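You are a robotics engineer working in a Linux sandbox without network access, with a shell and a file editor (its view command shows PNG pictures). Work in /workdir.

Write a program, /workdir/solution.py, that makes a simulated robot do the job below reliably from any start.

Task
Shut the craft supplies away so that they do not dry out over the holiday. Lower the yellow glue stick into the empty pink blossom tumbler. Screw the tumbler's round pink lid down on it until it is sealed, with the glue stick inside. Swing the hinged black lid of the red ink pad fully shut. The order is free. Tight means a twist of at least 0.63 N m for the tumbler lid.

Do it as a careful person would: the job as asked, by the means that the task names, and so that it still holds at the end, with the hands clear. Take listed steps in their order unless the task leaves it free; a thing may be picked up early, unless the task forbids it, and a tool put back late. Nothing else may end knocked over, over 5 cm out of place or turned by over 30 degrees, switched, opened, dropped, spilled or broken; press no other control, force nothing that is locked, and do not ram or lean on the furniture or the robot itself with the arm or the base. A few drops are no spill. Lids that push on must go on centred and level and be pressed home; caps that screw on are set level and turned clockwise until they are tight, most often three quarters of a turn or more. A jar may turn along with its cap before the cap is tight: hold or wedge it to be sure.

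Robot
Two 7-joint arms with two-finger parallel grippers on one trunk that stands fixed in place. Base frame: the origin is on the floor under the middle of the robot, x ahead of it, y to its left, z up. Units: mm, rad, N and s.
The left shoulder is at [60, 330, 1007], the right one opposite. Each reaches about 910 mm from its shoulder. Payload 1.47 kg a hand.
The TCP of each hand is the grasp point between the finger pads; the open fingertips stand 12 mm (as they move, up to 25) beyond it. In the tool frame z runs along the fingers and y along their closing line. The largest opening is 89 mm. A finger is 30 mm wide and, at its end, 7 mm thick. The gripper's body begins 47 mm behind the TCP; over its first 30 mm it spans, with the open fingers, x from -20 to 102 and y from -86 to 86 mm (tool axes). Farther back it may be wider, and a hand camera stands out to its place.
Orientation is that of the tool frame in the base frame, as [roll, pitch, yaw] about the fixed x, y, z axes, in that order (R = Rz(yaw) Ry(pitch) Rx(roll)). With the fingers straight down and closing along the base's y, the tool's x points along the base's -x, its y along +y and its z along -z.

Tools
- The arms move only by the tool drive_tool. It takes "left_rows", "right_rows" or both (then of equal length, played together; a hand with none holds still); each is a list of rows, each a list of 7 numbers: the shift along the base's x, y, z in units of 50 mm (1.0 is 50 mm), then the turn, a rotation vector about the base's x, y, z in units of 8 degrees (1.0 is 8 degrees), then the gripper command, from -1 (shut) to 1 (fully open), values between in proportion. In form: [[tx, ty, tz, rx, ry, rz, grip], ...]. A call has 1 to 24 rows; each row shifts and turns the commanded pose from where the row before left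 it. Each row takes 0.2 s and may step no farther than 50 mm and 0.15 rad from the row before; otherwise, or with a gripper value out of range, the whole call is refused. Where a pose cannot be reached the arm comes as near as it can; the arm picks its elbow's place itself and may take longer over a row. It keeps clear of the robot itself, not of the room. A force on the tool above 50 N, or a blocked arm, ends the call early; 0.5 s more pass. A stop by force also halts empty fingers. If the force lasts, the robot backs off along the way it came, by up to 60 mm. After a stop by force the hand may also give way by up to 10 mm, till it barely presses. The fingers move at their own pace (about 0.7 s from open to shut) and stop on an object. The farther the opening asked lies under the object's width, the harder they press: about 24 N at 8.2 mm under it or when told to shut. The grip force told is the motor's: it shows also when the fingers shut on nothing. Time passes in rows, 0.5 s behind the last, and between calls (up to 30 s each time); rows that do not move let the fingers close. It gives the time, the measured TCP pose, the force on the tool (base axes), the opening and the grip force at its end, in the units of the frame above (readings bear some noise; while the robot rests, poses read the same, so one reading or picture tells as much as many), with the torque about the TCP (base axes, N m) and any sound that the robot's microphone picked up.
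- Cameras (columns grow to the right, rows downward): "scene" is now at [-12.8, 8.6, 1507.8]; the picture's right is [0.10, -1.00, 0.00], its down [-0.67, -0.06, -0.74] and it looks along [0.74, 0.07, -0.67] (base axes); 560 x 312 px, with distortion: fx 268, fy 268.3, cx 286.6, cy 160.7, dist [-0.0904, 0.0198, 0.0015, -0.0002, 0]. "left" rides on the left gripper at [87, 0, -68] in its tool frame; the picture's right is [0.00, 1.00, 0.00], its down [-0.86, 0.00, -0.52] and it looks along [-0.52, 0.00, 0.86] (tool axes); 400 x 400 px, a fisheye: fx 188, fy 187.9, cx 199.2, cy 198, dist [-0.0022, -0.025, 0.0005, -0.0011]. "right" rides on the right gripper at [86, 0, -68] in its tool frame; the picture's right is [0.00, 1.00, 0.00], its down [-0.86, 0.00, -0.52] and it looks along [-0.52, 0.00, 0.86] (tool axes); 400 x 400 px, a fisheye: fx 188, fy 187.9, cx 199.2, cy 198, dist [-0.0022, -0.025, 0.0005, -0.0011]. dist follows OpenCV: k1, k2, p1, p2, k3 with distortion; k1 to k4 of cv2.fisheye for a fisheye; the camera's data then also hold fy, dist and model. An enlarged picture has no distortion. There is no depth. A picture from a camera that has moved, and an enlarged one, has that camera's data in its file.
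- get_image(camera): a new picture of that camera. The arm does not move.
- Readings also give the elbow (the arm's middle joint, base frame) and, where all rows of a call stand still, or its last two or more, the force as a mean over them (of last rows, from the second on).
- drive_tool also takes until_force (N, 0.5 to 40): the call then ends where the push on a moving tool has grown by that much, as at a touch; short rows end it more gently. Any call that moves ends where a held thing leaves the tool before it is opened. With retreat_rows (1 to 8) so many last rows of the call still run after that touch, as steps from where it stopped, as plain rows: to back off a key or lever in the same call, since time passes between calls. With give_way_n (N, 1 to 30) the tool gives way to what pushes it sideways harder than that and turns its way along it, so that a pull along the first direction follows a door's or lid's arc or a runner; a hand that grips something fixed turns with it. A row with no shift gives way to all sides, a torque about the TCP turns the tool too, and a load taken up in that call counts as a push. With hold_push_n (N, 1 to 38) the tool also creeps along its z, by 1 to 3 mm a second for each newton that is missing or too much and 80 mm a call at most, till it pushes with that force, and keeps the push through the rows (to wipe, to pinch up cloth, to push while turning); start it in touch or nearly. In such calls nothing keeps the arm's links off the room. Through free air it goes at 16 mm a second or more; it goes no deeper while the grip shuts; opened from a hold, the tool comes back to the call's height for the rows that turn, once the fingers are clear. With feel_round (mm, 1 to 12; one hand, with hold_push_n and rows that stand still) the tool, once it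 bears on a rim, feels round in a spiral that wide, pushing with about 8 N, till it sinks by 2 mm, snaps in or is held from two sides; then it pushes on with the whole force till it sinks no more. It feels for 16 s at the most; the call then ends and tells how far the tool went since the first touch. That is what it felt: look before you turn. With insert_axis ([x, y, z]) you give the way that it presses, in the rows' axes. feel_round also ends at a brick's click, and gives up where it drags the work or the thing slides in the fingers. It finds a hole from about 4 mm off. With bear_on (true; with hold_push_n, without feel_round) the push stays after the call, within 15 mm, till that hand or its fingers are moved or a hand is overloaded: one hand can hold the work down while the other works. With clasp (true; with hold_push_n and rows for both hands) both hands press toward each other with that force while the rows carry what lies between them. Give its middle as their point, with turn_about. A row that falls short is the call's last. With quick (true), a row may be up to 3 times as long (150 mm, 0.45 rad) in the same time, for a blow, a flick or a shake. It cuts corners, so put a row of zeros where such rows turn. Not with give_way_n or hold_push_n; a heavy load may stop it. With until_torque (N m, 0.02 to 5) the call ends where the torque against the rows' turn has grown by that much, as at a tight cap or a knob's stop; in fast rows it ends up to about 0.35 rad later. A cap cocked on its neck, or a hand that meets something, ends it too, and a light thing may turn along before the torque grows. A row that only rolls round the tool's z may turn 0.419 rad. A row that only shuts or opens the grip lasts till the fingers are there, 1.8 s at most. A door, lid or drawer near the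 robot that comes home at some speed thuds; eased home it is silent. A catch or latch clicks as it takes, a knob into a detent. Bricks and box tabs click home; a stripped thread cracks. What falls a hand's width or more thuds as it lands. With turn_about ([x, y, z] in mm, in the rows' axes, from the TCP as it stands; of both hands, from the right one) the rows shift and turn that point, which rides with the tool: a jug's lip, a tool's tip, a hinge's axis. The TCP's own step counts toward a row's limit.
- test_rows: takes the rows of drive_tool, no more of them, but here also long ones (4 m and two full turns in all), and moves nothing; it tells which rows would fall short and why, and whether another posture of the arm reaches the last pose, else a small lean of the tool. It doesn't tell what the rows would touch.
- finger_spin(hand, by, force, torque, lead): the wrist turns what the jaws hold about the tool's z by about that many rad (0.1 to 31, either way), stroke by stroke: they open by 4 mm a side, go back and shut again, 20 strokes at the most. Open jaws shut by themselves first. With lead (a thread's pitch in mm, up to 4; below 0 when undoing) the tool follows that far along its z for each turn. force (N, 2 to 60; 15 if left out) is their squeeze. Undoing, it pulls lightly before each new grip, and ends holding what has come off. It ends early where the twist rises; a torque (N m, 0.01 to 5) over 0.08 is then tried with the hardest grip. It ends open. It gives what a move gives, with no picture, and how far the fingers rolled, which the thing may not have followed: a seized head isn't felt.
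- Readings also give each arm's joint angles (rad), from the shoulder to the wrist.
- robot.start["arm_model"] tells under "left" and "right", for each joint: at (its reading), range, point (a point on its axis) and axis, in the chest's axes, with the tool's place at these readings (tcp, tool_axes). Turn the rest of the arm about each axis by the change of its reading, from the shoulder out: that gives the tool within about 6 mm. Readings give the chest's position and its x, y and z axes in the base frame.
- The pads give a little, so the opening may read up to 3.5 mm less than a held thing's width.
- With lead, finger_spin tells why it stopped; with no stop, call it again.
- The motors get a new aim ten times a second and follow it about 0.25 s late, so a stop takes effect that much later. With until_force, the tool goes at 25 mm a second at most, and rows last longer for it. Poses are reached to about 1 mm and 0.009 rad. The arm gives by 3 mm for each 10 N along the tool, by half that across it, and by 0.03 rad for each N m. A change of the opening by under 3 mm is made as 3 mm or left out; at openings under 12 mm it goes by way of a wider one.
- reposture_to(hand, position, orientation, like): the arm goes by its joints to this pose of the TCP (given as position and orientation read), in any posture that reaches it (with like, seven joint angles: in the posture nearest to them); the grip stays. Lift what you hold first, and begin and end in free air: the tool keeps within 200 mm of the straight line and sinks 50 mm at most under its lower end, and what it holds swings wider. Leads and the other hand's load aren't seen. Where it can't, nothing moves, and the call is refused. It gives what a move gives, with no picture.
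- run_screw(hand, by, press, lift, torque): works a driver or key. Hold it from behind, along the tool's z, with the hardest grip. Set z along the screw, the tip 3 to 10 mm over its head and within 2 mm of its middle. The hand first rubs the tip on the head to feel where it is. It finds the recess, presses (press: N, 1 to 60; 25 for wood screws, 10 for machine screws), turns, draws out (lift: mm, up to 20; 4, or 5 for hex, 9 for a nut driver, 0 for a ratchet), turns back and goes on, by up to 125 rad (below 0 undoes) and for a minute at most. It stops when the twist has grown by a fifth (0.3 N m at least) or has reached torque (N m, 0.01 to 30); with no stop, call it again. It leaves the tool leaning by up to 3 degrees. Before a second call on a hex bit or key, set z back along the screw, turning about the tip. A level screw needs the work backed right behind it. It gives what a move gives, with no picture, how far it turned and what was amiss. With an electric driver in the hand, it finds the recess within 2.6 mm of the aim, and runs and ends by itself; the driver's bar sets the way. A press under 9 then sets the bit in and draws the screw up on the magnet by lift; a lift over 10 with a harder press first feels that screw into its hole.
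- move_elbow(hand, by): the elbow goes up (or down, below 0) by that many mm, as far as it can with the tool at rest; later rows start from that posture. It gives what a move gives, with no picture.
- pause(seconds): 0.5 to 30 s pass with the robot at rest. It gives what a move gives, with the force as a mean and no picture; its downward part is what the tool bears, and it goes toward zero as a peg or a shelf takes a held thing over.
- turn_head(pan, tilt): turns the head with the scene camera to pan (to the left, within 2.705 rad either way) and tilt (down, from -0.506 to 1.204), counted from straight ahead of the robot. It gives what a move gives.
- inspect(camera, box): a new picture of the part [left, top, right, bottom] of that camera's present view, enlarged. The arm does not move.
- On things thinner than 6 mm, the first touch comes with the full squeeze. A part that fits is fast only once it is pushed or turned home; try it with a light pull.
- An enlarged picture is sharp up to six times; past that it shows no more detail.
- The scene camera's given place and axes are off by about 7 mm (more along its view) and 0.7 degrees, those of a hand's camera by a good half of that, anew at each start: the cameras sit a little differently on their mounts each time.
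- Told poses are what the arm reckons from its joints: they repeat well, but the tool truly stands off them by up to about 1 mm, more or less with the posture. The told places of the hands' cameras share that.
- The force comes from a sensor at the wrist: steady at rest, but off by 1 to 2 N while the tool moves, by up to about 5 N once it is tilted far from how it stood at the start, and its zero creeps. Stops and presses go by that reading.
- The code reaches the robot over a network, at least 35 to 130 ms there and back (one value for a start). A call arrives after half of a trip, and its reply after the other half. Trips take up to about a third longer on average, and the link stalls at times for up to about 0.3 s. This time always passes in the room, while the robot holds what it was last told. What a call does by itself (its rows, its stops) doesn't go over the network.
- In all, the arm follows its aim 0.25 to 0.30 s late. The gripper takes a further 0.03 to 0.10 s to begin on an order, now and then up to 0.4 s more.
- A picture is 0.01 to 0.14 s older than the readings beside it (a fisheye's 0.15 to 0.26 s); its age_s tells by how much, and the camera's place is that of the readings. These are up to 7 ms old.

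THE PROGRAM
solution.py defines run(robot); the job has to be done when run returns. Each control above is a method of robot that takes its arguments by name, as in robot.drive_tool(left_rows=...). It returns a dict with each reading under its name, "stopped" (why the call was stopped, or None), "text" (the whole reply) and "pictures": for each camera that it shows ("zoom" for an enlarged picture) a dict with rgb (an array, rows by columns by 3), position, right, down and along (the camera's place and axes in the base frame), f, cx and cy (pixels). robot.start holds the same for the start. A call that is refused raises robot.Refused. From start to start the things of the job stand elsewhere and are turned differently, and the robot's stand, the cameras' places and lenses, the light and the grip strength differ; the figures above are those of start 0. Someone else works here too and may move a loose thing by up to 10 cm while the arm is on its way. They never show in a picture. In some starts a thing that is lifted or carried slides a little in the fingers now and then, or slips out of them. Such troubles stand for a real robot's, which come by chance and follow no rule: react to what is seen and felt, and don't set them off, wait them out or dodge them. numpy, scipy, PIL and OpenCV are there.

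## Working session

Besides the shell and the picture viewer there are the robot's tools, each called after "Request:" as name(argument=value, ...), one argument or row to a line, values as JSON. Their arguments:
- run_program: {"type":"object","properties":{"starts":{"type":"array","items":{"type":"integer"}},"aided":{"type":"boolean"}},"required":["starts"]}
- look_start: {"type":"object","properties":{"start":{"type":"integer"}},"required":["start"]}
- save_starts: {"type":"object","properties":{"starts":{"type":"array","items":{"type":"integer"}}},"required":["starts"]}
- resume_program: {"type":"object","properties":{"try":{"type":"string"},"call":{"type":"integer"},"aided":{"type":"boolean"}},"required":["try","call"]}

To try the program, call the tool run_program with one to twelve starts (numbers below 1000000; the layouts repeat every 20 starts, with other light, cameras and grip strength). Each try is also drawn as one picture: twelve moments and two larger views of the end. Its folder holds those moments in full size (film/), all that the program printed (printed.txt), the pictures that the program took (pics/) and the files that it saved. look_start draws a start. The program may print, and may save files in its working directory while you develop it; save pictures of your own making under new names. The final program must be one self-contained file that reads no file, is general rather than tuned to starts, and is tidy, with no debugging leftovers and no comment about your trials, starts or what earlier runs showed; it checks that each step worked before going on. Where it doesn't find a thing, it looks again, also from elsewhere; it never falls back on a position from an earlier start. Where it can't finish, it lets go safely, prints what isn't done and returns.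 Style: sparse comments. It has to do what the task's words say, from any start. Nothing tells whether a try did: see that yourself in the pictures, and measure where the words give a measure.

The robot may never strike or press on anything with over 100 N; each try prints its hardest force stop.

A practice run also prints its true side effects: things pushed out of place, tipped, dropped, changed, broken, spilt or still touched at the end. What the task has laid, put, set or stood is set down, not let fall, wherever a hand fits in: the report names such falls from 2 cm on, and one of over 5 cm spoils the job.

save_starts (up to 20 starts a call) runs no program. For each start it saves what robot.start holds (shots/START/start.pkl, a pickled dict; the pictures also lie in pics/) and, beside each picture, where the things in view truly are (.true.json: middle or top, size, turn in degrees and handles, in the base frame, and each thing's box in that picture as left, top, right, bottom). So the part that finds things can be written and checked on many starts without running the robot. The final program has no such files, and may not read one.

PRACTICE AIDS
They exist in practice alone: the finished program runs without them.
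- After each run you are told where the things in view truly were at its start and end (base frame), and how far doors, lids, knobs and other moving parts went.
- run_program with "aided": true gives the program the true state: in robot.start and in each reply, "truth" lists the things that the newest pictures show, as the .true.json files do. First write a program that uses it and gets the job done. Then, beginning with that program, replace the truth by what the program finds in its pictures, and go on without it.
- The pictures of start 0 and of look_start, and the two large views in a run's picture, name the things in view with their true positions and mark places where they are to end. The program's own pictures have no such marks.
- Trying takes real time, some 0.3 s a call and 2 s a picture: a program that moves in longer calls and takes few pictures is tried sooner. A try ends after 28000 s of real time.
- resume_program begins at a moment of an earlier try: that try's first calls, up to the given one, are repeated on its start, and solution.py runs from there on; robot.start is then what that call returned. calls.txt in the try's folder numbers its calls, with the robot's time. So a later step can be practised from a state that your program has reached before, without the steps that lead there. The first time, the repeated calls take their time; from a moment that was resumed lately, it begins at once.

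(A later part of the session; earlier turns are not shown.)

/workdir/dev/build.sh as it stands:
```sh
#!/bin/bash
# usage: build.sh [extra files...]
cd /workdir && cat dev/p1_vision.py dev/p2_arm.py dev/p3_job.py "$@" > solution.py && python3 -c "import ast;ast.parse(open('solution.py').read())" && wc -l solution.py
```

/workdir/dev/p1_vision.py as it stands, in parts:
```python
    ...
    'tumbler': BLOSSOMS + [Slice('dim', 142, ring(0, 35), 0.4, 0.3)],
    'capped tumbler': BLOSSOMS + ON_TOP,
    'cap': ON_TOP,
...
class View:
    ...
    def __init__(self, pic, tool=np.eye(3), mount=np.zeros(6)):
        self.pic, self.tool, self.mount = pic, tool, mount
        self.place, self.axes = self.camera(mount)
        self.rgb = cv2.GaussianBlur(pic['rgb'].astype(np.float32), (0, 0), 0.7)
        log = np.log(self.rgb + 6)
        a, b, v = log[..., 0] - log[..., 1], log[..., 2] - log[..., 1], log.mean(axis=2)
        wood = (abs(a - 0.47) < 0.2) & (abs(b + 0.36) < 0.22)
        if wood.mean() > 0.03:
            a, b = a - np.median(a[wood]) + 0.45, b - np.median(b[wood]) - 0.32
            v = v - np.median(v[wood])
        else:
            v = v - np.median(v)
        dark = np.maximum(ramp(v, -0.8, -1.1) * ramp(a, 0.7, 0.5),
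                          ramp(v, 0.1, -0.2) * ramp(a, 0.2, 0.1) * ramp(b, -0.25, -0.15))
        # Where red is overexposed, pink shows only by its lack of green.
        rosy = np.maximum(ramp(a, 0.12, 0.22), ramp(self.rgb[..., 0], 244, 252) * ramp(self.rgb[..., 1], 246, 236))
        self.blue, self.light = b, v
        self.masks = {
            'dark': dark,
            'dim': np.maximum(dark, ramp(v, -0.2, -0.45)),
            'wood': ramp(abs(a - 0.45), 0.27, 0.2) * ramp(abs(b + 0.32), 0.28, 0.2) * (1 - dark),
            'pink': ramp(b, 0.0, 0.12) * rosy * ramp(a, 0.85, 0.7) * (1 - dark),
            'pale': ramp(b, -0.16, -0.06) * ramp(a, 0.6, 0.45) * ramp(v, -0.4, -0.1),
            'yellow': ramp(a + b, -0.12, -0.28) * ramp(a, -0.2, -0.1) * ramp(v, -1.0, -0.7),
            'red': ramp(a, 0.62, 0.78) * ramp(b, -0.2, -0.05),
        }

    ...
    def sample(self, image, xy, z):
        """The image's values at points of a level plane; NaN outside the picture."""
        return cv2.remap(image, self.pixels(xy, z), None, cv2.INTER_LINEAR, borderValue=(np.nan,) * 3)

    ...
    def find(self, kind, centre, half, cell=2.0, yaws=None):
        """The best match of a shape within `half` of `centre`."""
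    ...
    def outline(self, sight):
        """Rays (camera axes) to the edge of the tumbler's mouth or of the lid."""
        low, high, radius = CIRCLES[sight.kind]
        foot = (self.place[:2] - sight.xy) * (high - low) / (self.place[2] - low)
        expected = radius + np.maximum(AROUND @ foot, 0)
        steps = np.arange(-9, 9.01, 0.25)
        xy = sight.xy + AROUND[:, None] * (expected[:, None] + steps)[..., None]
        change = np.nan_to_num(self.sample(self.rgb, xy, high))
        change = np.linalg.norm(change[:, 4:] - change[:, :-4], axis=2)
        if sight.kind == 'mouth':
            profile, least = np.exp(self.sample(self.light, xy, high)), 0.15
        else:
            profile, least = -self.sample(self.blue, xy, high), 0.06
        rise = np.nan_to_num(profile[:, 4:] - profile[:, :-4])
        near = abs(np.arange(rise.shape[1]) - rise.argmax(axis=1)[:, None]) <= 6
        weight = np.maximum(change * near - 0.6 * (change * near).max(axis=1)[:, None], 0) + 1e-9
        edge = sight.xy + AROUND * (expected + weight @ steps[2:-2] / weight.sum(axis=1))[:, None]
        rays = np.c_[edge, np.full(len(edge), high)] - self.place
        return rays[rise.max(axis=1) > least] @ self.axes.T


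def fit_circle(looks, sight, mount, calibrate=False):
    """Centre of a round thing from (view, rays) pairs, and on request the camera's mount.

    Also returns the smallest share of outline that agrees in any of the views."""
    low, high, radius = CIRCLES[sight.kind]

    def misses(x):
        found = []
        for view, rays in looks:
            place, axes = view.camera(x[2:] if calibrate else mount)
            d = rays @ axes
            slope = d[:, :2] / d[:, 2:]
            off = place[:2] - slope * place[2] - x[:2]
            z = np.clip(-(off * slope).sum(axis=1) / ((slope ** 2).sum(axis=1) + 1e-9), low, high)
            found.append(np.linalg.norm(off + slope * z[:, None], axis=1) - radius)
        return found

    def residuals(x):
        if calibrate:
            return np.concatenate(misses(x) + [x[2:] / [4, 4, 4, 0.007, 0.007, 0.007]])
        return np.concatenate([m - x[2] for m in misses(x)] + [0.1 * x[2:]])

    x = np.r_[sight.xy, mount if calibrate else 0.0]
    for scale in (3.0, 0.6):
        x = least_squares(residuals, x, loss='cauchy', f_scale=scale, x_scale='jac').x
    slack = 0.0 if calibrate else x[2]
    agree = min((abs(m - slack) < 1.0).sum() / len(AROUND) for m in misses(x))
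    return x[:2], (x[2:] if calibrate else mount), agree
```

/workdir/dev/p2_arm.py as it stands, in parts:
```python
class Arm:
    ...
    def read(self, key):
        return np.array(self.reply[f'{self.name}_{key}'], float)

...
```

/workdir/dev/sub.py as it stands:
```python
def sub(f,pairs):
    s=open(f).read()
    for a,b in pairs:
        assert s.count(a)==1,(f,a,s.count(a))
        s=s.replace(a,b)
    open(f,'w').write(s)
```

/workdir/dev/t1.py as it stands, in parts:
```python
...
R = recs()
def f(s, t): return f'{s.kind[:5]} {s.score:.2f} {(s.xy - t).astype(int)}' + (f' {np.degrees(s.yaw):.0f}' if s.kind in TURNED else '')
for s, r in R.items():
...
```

View /workdir/pics/cap1.png

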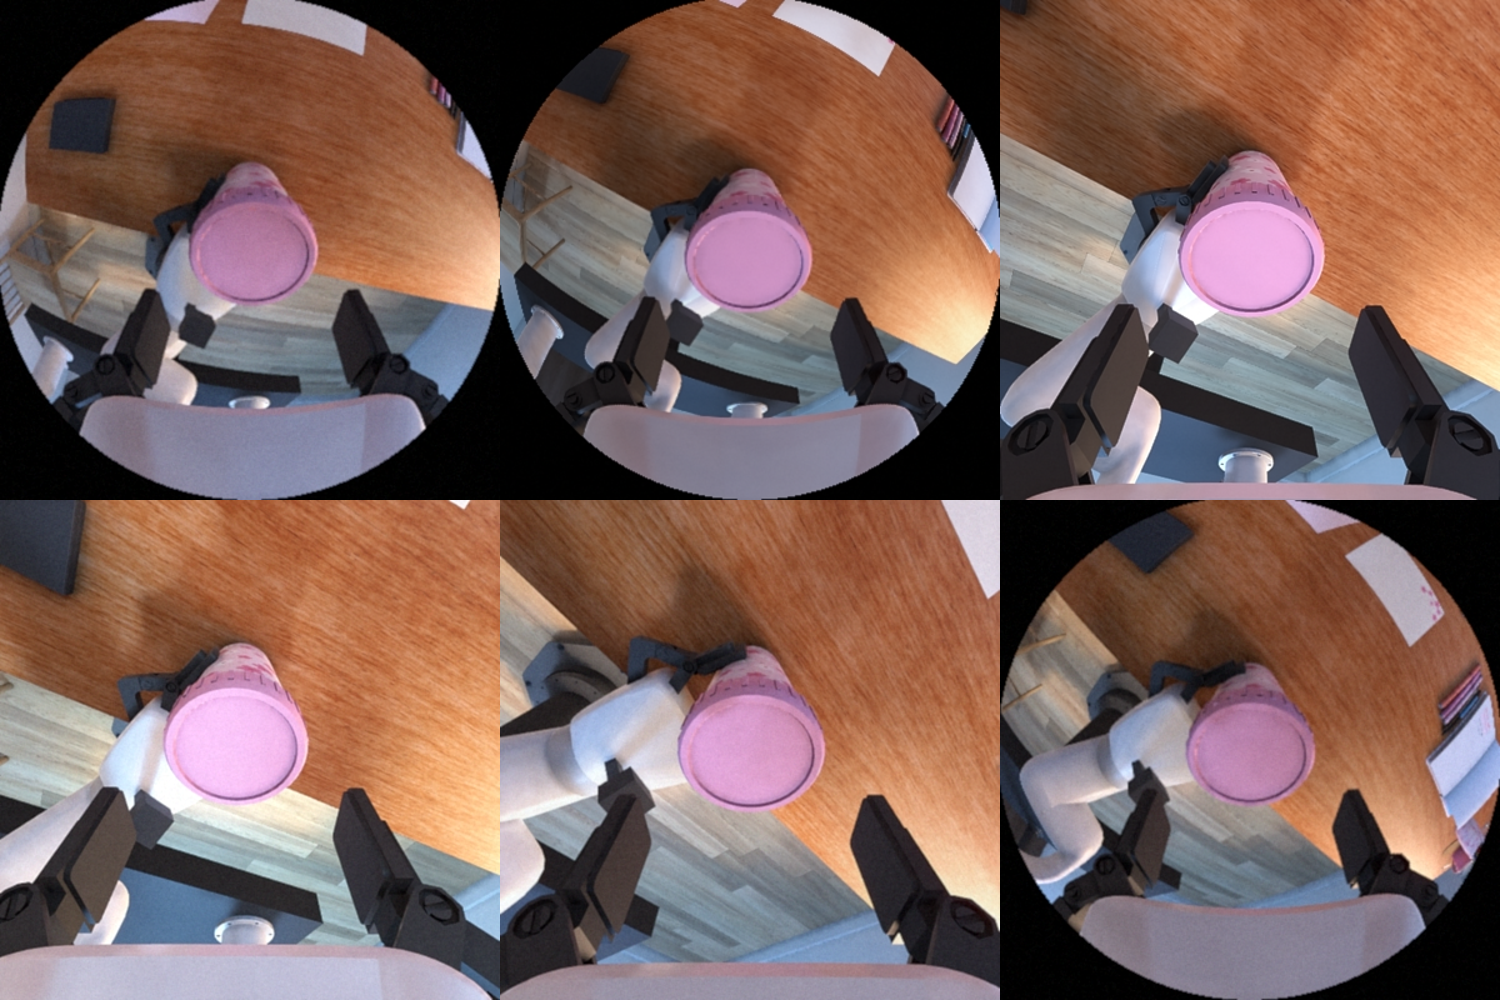

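```bash
cd /workdir; cat dev/base.py; cat runs/039_start1/pics/128_right.json; echo; cat runs/039_start1/pics/153_zoom.json; echo; head -c 600 runs/039_start1/calls.txt; ls runs/039_start1 runs/039_start1/pics | head -30; grep -h mount runs/039_*/log.txt
```

```text
import numpy as np, cv2, pickle
from scipy.spatial.transform import Rotation as Rot

DOWN = np.array([[-1.0, 0, 0], [0, 1, 0], [0, 0, -1]])
def rz(a): return Rot.from_rotvec([0, 0, a]).as_matrix()
def ry(a): return Rot.from_rotvec([0, a, 0]).as_matrix()
def rx(a): return Rot.from_rotvec([a, 0, 0]).as_matrix()

class Bot:
    def __init__(s, robot):
        s.r = robot; s.last = robot.start; s.grip = {h: min(1.0, robot.start[h + '_width'] / 44.3 - 1) if robot.start[h + '_grip_force'] < 5 else -1.0 for h in ('left', 'right')}
        s.cmd = {}
        s.sync('left'); s.sync('right')
    def sync(s, h): s.cmd[h] = (s.pos(h), s.rot(h))
    def pos(s, h): return np.array(s.last[h + '_position'], float)
    def rot(s, h): return Rot.from_euler('xyz', s.last[h + '_orientation']).as_matrix()
    def rows(s, h, p, R=None, step=40, astep=0.14, g=None):
        d = np.array(p, float) - s.cmd[h][0]
        w = np.zeros(3) if R is None else Rot.from_matrix(R @ s.cmd[h][1].T).as_rotvec()
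        n = int(max(1, np.ceil(np.linalg.norm(d) / step), np.ceil(np.linalg.norm(w) / astep)))
        g = s.grip[h] if g is None else g
        return [[*(d / n / 50), *(w / n / np.radians(8)), g] for _ in range(n)]
    def drive(s, h, rows, **k):
        for i in range(0, len(rows), 24):
            s.last = s.r.drive_tool(**{h + '_rows': [[float(v) for v in r] for r in rows[i:i + 24]]}, **k)
            if s.last['stopped']: break
        s.grip[h] = rows[-1][6]
        p, R = s.cmd[h]
        for r in rows:
            p = p + 50 * np.array(r[:3]); R = Rot.from_rotvec(np.radians(8) * np.array(r[3:6])).as_matrix() @ R
        s.cmd[h] = (p, R)
        if s.last['stopped'] or 'hold_push_n' in k: s.sync(h)
        return s.last
    def move(s, h, p, R=None, step=40, astep=0.14, g=None, **k):
        return s.drive(h, s.rows(h, p, R, step, astep, g), **k)
    def setgrip(s, h, g):
        return s.drive(h, [[0] * 6 + [g]])
    def show(s, h, tag=''):
        L = s.last
        print(tag, h, 't', L['time'], L[h + '_position'], L[h + '_orientation'], 'F', L[h + '_force'], 'T', L[h + '_ft_torque'], 'w', L[h + '_width'], L[h + '_grip_force'], 'q', L[h + '_joint angles'])

def proj(c, P):
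    P = np.atleast_2d(np.array(P, float)) - c['position']
    X = P @ np.array([c['right'], c['down'], c['along']]).T
    x, y = X[:, 0] / X[:, 2], X[:, 1] / X[:, 2]
    m = c.get('model')
    if m == 'fisheye':
        r = np.hypot(X[:, 0], X[:, 1]); t = np.arctan2(r, X[:, 2]); k = c['dist']
        td = t * (1 + k[0] * t**2 + k[1] * t**4 + k[2] * t**6 + k[3] * t**8)
        x, y = td * X[:, 0] / r, td * X[:, 1] / r
    elif m == 'radial':
        k1, k2, p1, p2, k3 = c['dist']; r2 = x * x + y * y
        g = 1 + k1 * r2 + k2 * r2**2 + k3 * r2**3
        x, y = x * g + 2 * p1 * x * y + p2 * (r2 + 2 * x * x), y * g + p1 * (r2 + 2 * y * y) + 2 * p2 * x * y
    return np.c_[c['f'] * x + c['cx'], c.get('fy', c['f']) * y + c['cy']]

class Kin:
    def __init__(s, start, h):
        m = start['arm_model'][h]
        C = np.array(start['chest axes']).T; o = np.array(start['chest position'])
        s.at = np.array(m['at']); s.lim = np.array(m['range'])
        s.pt = np.array(m['point']) @ C.T + o
        s.ax = np.array(m['axis']) @ C.T; s.ax /= np.linalg.norm(s.ax, axis=1)[:, None]
        s.tcp = C @ np.array(m['tcp']) + o
        s.R0 = C @ np.array(m['tool_axes']).T
    def fk(s, q):
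        R = np.eye(3); t = np.zeros(3); P = []; A = []
        Rs = Rot.from_rotvec(s.ax * (q - s.at)[:, None]).as_matrix()
        for i in range(7):
            P.append(R @ s.pt[i] + t); A.append(R @ s.ax[i])
            t = t + R @ (s.pt[i] - Rs[i] @ s.pt[i]); R = R @ Rs[i]
        return R @ s.tcp + t, R @ s.R0, np.array(P), np.array(A)
    def ik(s, p, R, q0, n=80, margin=0.05):
        q = np.array(q0, float)
        for _ in range(n):
            x, Rq, P, A = s.fk(q)
            e = np.r_[(p - x) / 300, Rot.from_matrix(R @ Rq.T).as_rotvec()]
            if np.linalg.norm(e) < 1e-3: return q, True
            J = np.r_[np.cross(A, x - P).T / 300, A.T]
            dq = J.T @ np.linalg.solve(J @ J.T + 1e-3 * np.eye(6), e)
            q = np.clip(q + dq * min(1, 0.3 / np.abs(dq).max()), s.lim[:, 0] + margin, s.lim[:, 1] - margin)
        return q, False

NAMES = ('ink pad lid', 'ink pad', 'glue stick', 'blossom tumbler', 'tumbler lid')
def tell(r, names=NAMES):
    for t in r.get('truth', []):
        if t['name'] in names: print('    ', t['name'], t['centre'], t.get('now'), t.get('yaw'), t.get('tilt'), t.get('foot_top_z'))

def zoom(robot, P, w=30, names=NAMES):
    c = robot.get_image(camera='scene')['pictures']['scene']
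    u, v = proj(c, P)[0]
    tell(robot.inspect(camera='scene', box=[int(u - w), int(v - w), int(u + w), int(v + w)]), names)

def extra(r):
    for l in r['text'].split('\n'):
        if not l.startswith(('left_', 'right_', 'chest', 'head ', 'time')): print('   |', l)

SIDE = np.array([[0, 0, 1.], [0, -1, 0], [1, 0, 0]])
def top(yaw, lean=0.0):
    return rz(yaw) @ ry(-lean) @ np.diag([1.0, -1, -1])
def go(b, h, p, R, tol=4, **k):
    b.move(h, p, R, **k)
    e = np.linalg.norm(b.pos(h) - p)
    if e > tol and not b.last['stopped']:
        b.show(h, 'SHORT'); extra(b.last); raise RuntimeError('short')
def repost(b, h, p, R, seed):
    k = Kin(b.r.start, h)
    q, ok = k.ik(np.array(p, float), R, np.array(seed, float))
    print('ik', ok, q.round(2))
    b.last = b.r.reposture_to(hand=h, position=[float(v) for v in p], orientation=[float(v) for v in Rot.from_matrix(R).as_euler('xyz')], like=[float(v) for v in q])
    b.cmd[h] = (np.array(p, float), R)
    b.show(h, 'repost'); extra(b.last)
{"position": [773.5, -126.8, 1019.2], "right": [0.2702, -0.9628, 0.0044], "down": [-0.824, -0.2288, 0.5183], "along": [-0.498, -0.1437, -0.8552], "f": 188.0, "cx": 199.2, "cy": 198.0, "fy": 187.9, "dist": [-0.0022, -0.025, 0.0005, -0.0011], "model": "fisheye", "age_s": 0.237}
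{"position": [747.0, -81.7, 1021.2], "right": [0.7731, -0.6343, -0.0025], "down": [-0.544, -0.665, 0.5117], "along": [-0.3262, -0.3942, -0.8592], "f": 212.8, "cx": 197.8, "cy": 194.7, "age_s": 0.228}
1 3.3 s reposture_to
2 6.7 s reposture_to
3 7.8 s turn_head
4 7.9 s inspect
5 11.8 s drive_tool
6 11.8 s get_image
7 16.6 s drive_tool
8 16.7 s get_image
9 18.8 s drive_tool
10 23.0 s drive_tool
11 25.6 s drive_tool
12 26.4 s drive_tool
13 30.2 s drive_tool
14 31.3 s drive_tool
15 31.4 s get_image
16 33.0 s drive_tool
17 35.0 s drive_tool
18 36.0 s turn_head
19 36.1 s inspect
20 39.5 s drive_tool
21 39.6 s get_image
22 41.9 s drive_tool
23 43.4 s drive_tool
24 43.5 s inspect
25 45.9 s drive_tool
26 45.9 s inspect
27 47.5 s drive_tool
28 47.6 s inspect
29 47.6 s inspect
30 48.6 s drive_tool
31 runs/039_start1:
calls.txt
film
film.png
log.txt
pics
printed.txt
solution.py

runs/039_start1/pics:
000_left.json
000_left.png
000_right.json
000_right.png
000_scene.json
000_scene.png
005_zoom.json
005_zoom.png
008_left.json
008_left.png
010_left.json
010_left.png
020_left.json
020_left.png
024_zoom.json
024_zoom.png
027_right.json
027_right.png
030_zoom.json
030_zoom.png
  47.5 mount right [-0.   1.  -0.8  1.1  0.2 -0. ]
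  54.1 mount right [-2.7  5.7 -4.4  0.   0.3 -0. ]
  46.2 mount right [-0.3 -1.6  5.6  0.   1.   0. ]
  48.1 mount right [-5.6 -2.7  5.7  0.   0.4  0. ]
  47.8 mount right [-2.6  4.3 -1.5 -0.   0.5 -0. ]
  70.5 mount left [ 1.5 -0.5 -3.  -0.1  0.9  0. ]
 104.8 mount right [ 1.7 -1.2 -0.2 -0.1  0.7  0. ]
```

```bash
cd /workdir; cat > dev/t21.py <<'E'
import sys, re, json, glob, numpy as np
from PIL import Image
src = open('dev/p1_vision.py').read()
variants = {'blue': src,
  'mag': src.replace("profile, least = -self.sample(self.blue, xy, high), 0.06", "profile, least = -self.sample(self.blue + self.red, xy, high), 0.08").replace("self.blue, self.light = b, v", "self.red, self.blue, self.light = a, b, v"),
  'mask': src.replace("profile, least = -self.sample(self.blue, xy, high), 0.06", "profile, least = -self.sample(self.masks['pink'], xy, high), 0.25"),
}
G = {}
for k, s in variants.items():
    g = {}; exec(s, g); G[k] = g
def load(f):
    p = json.load(open(f[:-3] + 'json')); p['rgb'] = np.array(Image.open(f).convert('RGB')); return p
def tool_of(p):
    # tool axes from the camera axes
    C = np.array([[0, 1, 0], [-0.86, 0, -0.52], [-0.52, 0, 0.86]]); C /= np.linalg.norm(C, axis=1)[:, None]
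    A = np.array([p['right'], p['down'], p['along']])
    return A.T @ C
for run in sorted(glob.glob('runs/' + sys.argv[1] + '*')):
    log = open(run + '/log.txt').read()
    m = re.findall(r'mount right \[([^\]]*)\]', log)
    mount = np.array(m[-1].split(), float) / [1, 1, 1, 57, 57, 57]
    rows = re.findall(r'look right \w+ (capped tumbler|lid) \[([^\]]*)\] s=\S+ err=\[([^\]]*)\]', log)
    truth = {k: np.array(a.split(), float) - np.array(b.split(), float) for k, a, b in rows}
    for f in sorted(glob.glob(run + '/pics/*_right.png') + glob.glob(run + '/pics/*_zoom.png')):
        p = load(f)
        if p['position'][2] > 1100 or int(f.split('/')[-1][:3]) < 30: continue
        for kind, tk in (('cap', 'capped tumbler'), ('lid', 'lid')):
            if tk not in truth or np.linalg.norm(np.array(p['position'][:2]) - truth[tk]) > 100: continue
            out = []
            for k, g in G.items():
                v = g['View'](p, tool_of(p), mount)
                s = v.find(kind, truth[tk], 40)
                if s.score < 0.6: break
                xy, _, ag = g['fit_circle']([(v, v.outline(s))], s, mount)
                out.append(f'{k} {ag:.2f} [{(xy - truth[tk])[0]:5.1f} {(xy - truth[tk])[1]:5.1f}]')
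            if out: print(f[5:], kind, f'{s.score:.2f}', np.round(s.xy - truth[tk], 1), ' | '.join(out))
E
python3 dev/t21.py 039
```

```text
039_start1/pics/099_right.png lid 1.00 [4. 4.] blue 0.98 [  3.9   3.6] | mag 0.87 [  3.8   3.5] | mask 0.98 [  4.2   3.5]
039_start1/pics/102_zoom.png lid 0.99 [0. 0.] blue 0.99 [  1.5  -0.1] | mag 0.77 [  1.3   0.2] | mask 0.99 [  1.6  -0.1]
039_start1/pics/104_zoom.png lid 0.99 [0. 0.] blue 0.99 [  1.4   0.0] | mag 0.83 [  1.2   0.1] | mask 0.99 [  1.5  -0.0]
039_start1/pics/128_right.png cap 0.90 [ 0. -2.] blue 0.33 [  1.0   2.3] | mag 0.79 [  1.5  -1.9] | mask 0.84 [  1.3  -1.9]
039_start1/pics/138_right.png cap 0.91 [ 0. -2.] blue 0.73 [ -0.2  -0.9] | mag 0.81 [ -0.2  -0.9] | mask 0.84 [ -0.3  -0.9]
039_start1/pics/140_zoom.png cap 0.90 [ 0. -2.] blue 0.77 [  0.0  -1.0] | mag 0.71 [  0.1  -0.9] | mask 0.87 [ -0.1  -1.1]
039_start1/pics/151_right.png cap 0.91 [0. 0.] blue 0.76 [  0.8   0.6] | mag 0.79 [  0.8   0.7] | mask 0.84 [  0.6   0.6]
039_start1/pics/153_zoom.png cap 0.91 [0. 0.] blue 0.79 [  1.1   0.7] | mag 0.69 [  1.0   0.8] | mask 0.81 [  0.9   0.6]
039_start10/pics/080_right.png lid 1.00 [2. 0.] blue 0.98 [  1.9   0.0] | mag 0.78 [  1.8  -0.1] | mask 0.99 [  2.1  -0.0]
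039_start10/pics/084_zoom.png lid 0.98 [-2.  0.] blue 0.99 [ -0.4  -0.8] | mag 0.79 [ -0.5  -0.8] | mask 1.00 [ -0.4  -0.8]
039_start10/pics/107_right.png cap 0.92 [ 2. -2.] blue 0.59 [  0.6  -1.2] | mag 0.80 [  0.8  -0.7] | mask 0.72 [  1.2  -0.6]
039_start10/pics/109_zoom.png cap 0.91 [ 0. -2.] blue 0.57 [  0.4  -0.9] | mag 0.50 [  2.6   0.4] | mask 0.77 [  0.4  -0.8]
039_start14/pics/086_zoom.png lid 0.96 [-2.  0.] blue 1.00 [  1.0   0.2] | mag 0.64 [  3.1   1.8] | mask 1.00 [  0.9   0.5]
039_start14/pics/109_right.png cap 0.90 [0. 0.] blue 0.61 [  0.3   0.8] | mag 0.64 [  0.8   1.0] | mask 0.76 [  0.5   1.1]
039_start14/pics/112_zoom.png cap 0.91 [0. 0.] blue 0.78 [  0.4   1.1] | mag 0.56 [  2.9   2.9] | mask 0.79 [  0.4   1.3]
039_start19/pics/083_right.png lid 1.00 [-2.  0.] blue 0.99 [ -0.4  -0.4] | mag 0.68 [ -0.4  -0.4] | mask 0.99 [ -0.5  -0.3]
039_start19/pics/086_zoom.png lid 0.95 [-4. -2.] blue 0.76 [ -1.2  -1.0] | mag 0.68 [  0.0   0.9] | mask 1.00 [ -1.6  -1.0]
039_start19/pics/111_right.png cap 0.92 [-2. -2.] blue 0.67 [ -1.0  -1.5] | mag 0.60 [  1.0   0.8] | mask 0.81 [ -0.9  -1.2]
039_start19/pics/113_zoom.png cap 0.93 [-2. -2.] blue 0.63 [ -0.8  -1.3] | mag 0.59 [  1.0   1.0] | mask 0.80 [ -0.8  -1.1]
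039_start5/pics/074_right.png lid 1.00 [0. 2.] blue 0.98 [  0.3   1.5] | mag 0.90 [  0.1   1.4] | mask 0.99 [  0.3   1.5]
039_start5/pics/077_zoom.png lid 0.98 [-2.  0.] blue 1.00 [ -0.9   0.5] | mag 0.72 [ -1.1   0.4] | mask 1.00 [ -0.9   0.5]
039_start5/pics/098_right.png cap 0.91 [0. 0.] blue 0.39 [  1.0   4.4] | mag 0.70 [  0.5   0.4] | mask 0.81 [  0.2   0.4]
039_start5/pics/100_zoom.png cap 0.91 [-2.  0.] blue 0.68 [ -0.6   0.3] | mag 0.54 [  1.6   2.4] | mask 0.78 [ -0.4   0.7]
039_start5/pics/103_zoom.png cap 0.92 [0. 0.] blue 0.72 [ -0.3   0.4] | mag 0.50 [  2.1   2.3] | mask 0.76 [ -0.1   0.8]
039_start8/pics/052_zoom.png lid 1.00 [2. 0.] blue 0.99 [  0.4  -2.0] | mag 0.80 [  0.4  -2.0] | mask 1.00 [  0.3  -2.0]
039_start8/pics/057_zoom.png lid 0.86 [-2.  2.] blue 0.97 [  3.6   0.1] | mag 0.54 [  2.5   3.2] | mask 0.97 [  3.6   0.1]
039_start8/pics/058_zoom.png lid 0.86 [-2.  2.] blue 0.94 [  3.3  -0.3] | mag 0.53 [  2.0   2.7] | mask 0.97 [  3.3  -0.3]
039_start8/pics/154_right.png lid 1.00 [0. 0.] blue 0.99 [  1.8  -0.4] | mag 0.66 [  1.4  -0.5] | mask 1.00 [  1.7  -0.1]
039_start8/pics/158_zoom.png lid 0.95 [-2.  0.] blue 0.93 [ -0.2  -0.0] | mag 0.66 [  1.8   1.7] | mask 0.98 [ -0.4   0.0]
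039_start8/pics/181_right.png cap 0.91 [0. 0.] blue 0.54 [  0.2   0.5] | mag 0.79 [  0.6   0.7] | mask 0.79 [  0.8   0.7]
039_start8/pics/183_zoom.png cap 0.91 [0. 0.] blue 0.59 [  0.6  -0.2] | mag 0.56 [  2.3   1.7] | mask 0.81 [  0.3  -0.4]
```

```bash
cd /workdir; mkdir -p bak/dev4; cp dev/p*.py bak/dev4/; python3 - <<'E'
import sys; sys.path.insert(0,'dev')
from sub import sub
sub('dev/p1_vision.py', [("profile, least = -self.sample(self.blue, xy, high), 0.06", "profile, least = -self.sample(self.masks['pink'], xy, high), 0.25")])
E
grep -n "profile, least" dev/p1_vision.py; dev/build.sh dev/trace.py
```

```text
243:            profile, least = np.exp(self.sample(self.light, xy, high)), 0.15
245:            profile, least = -self.sample(self.masks['pink'], xy, high), 0.25
1110 solution.py
```

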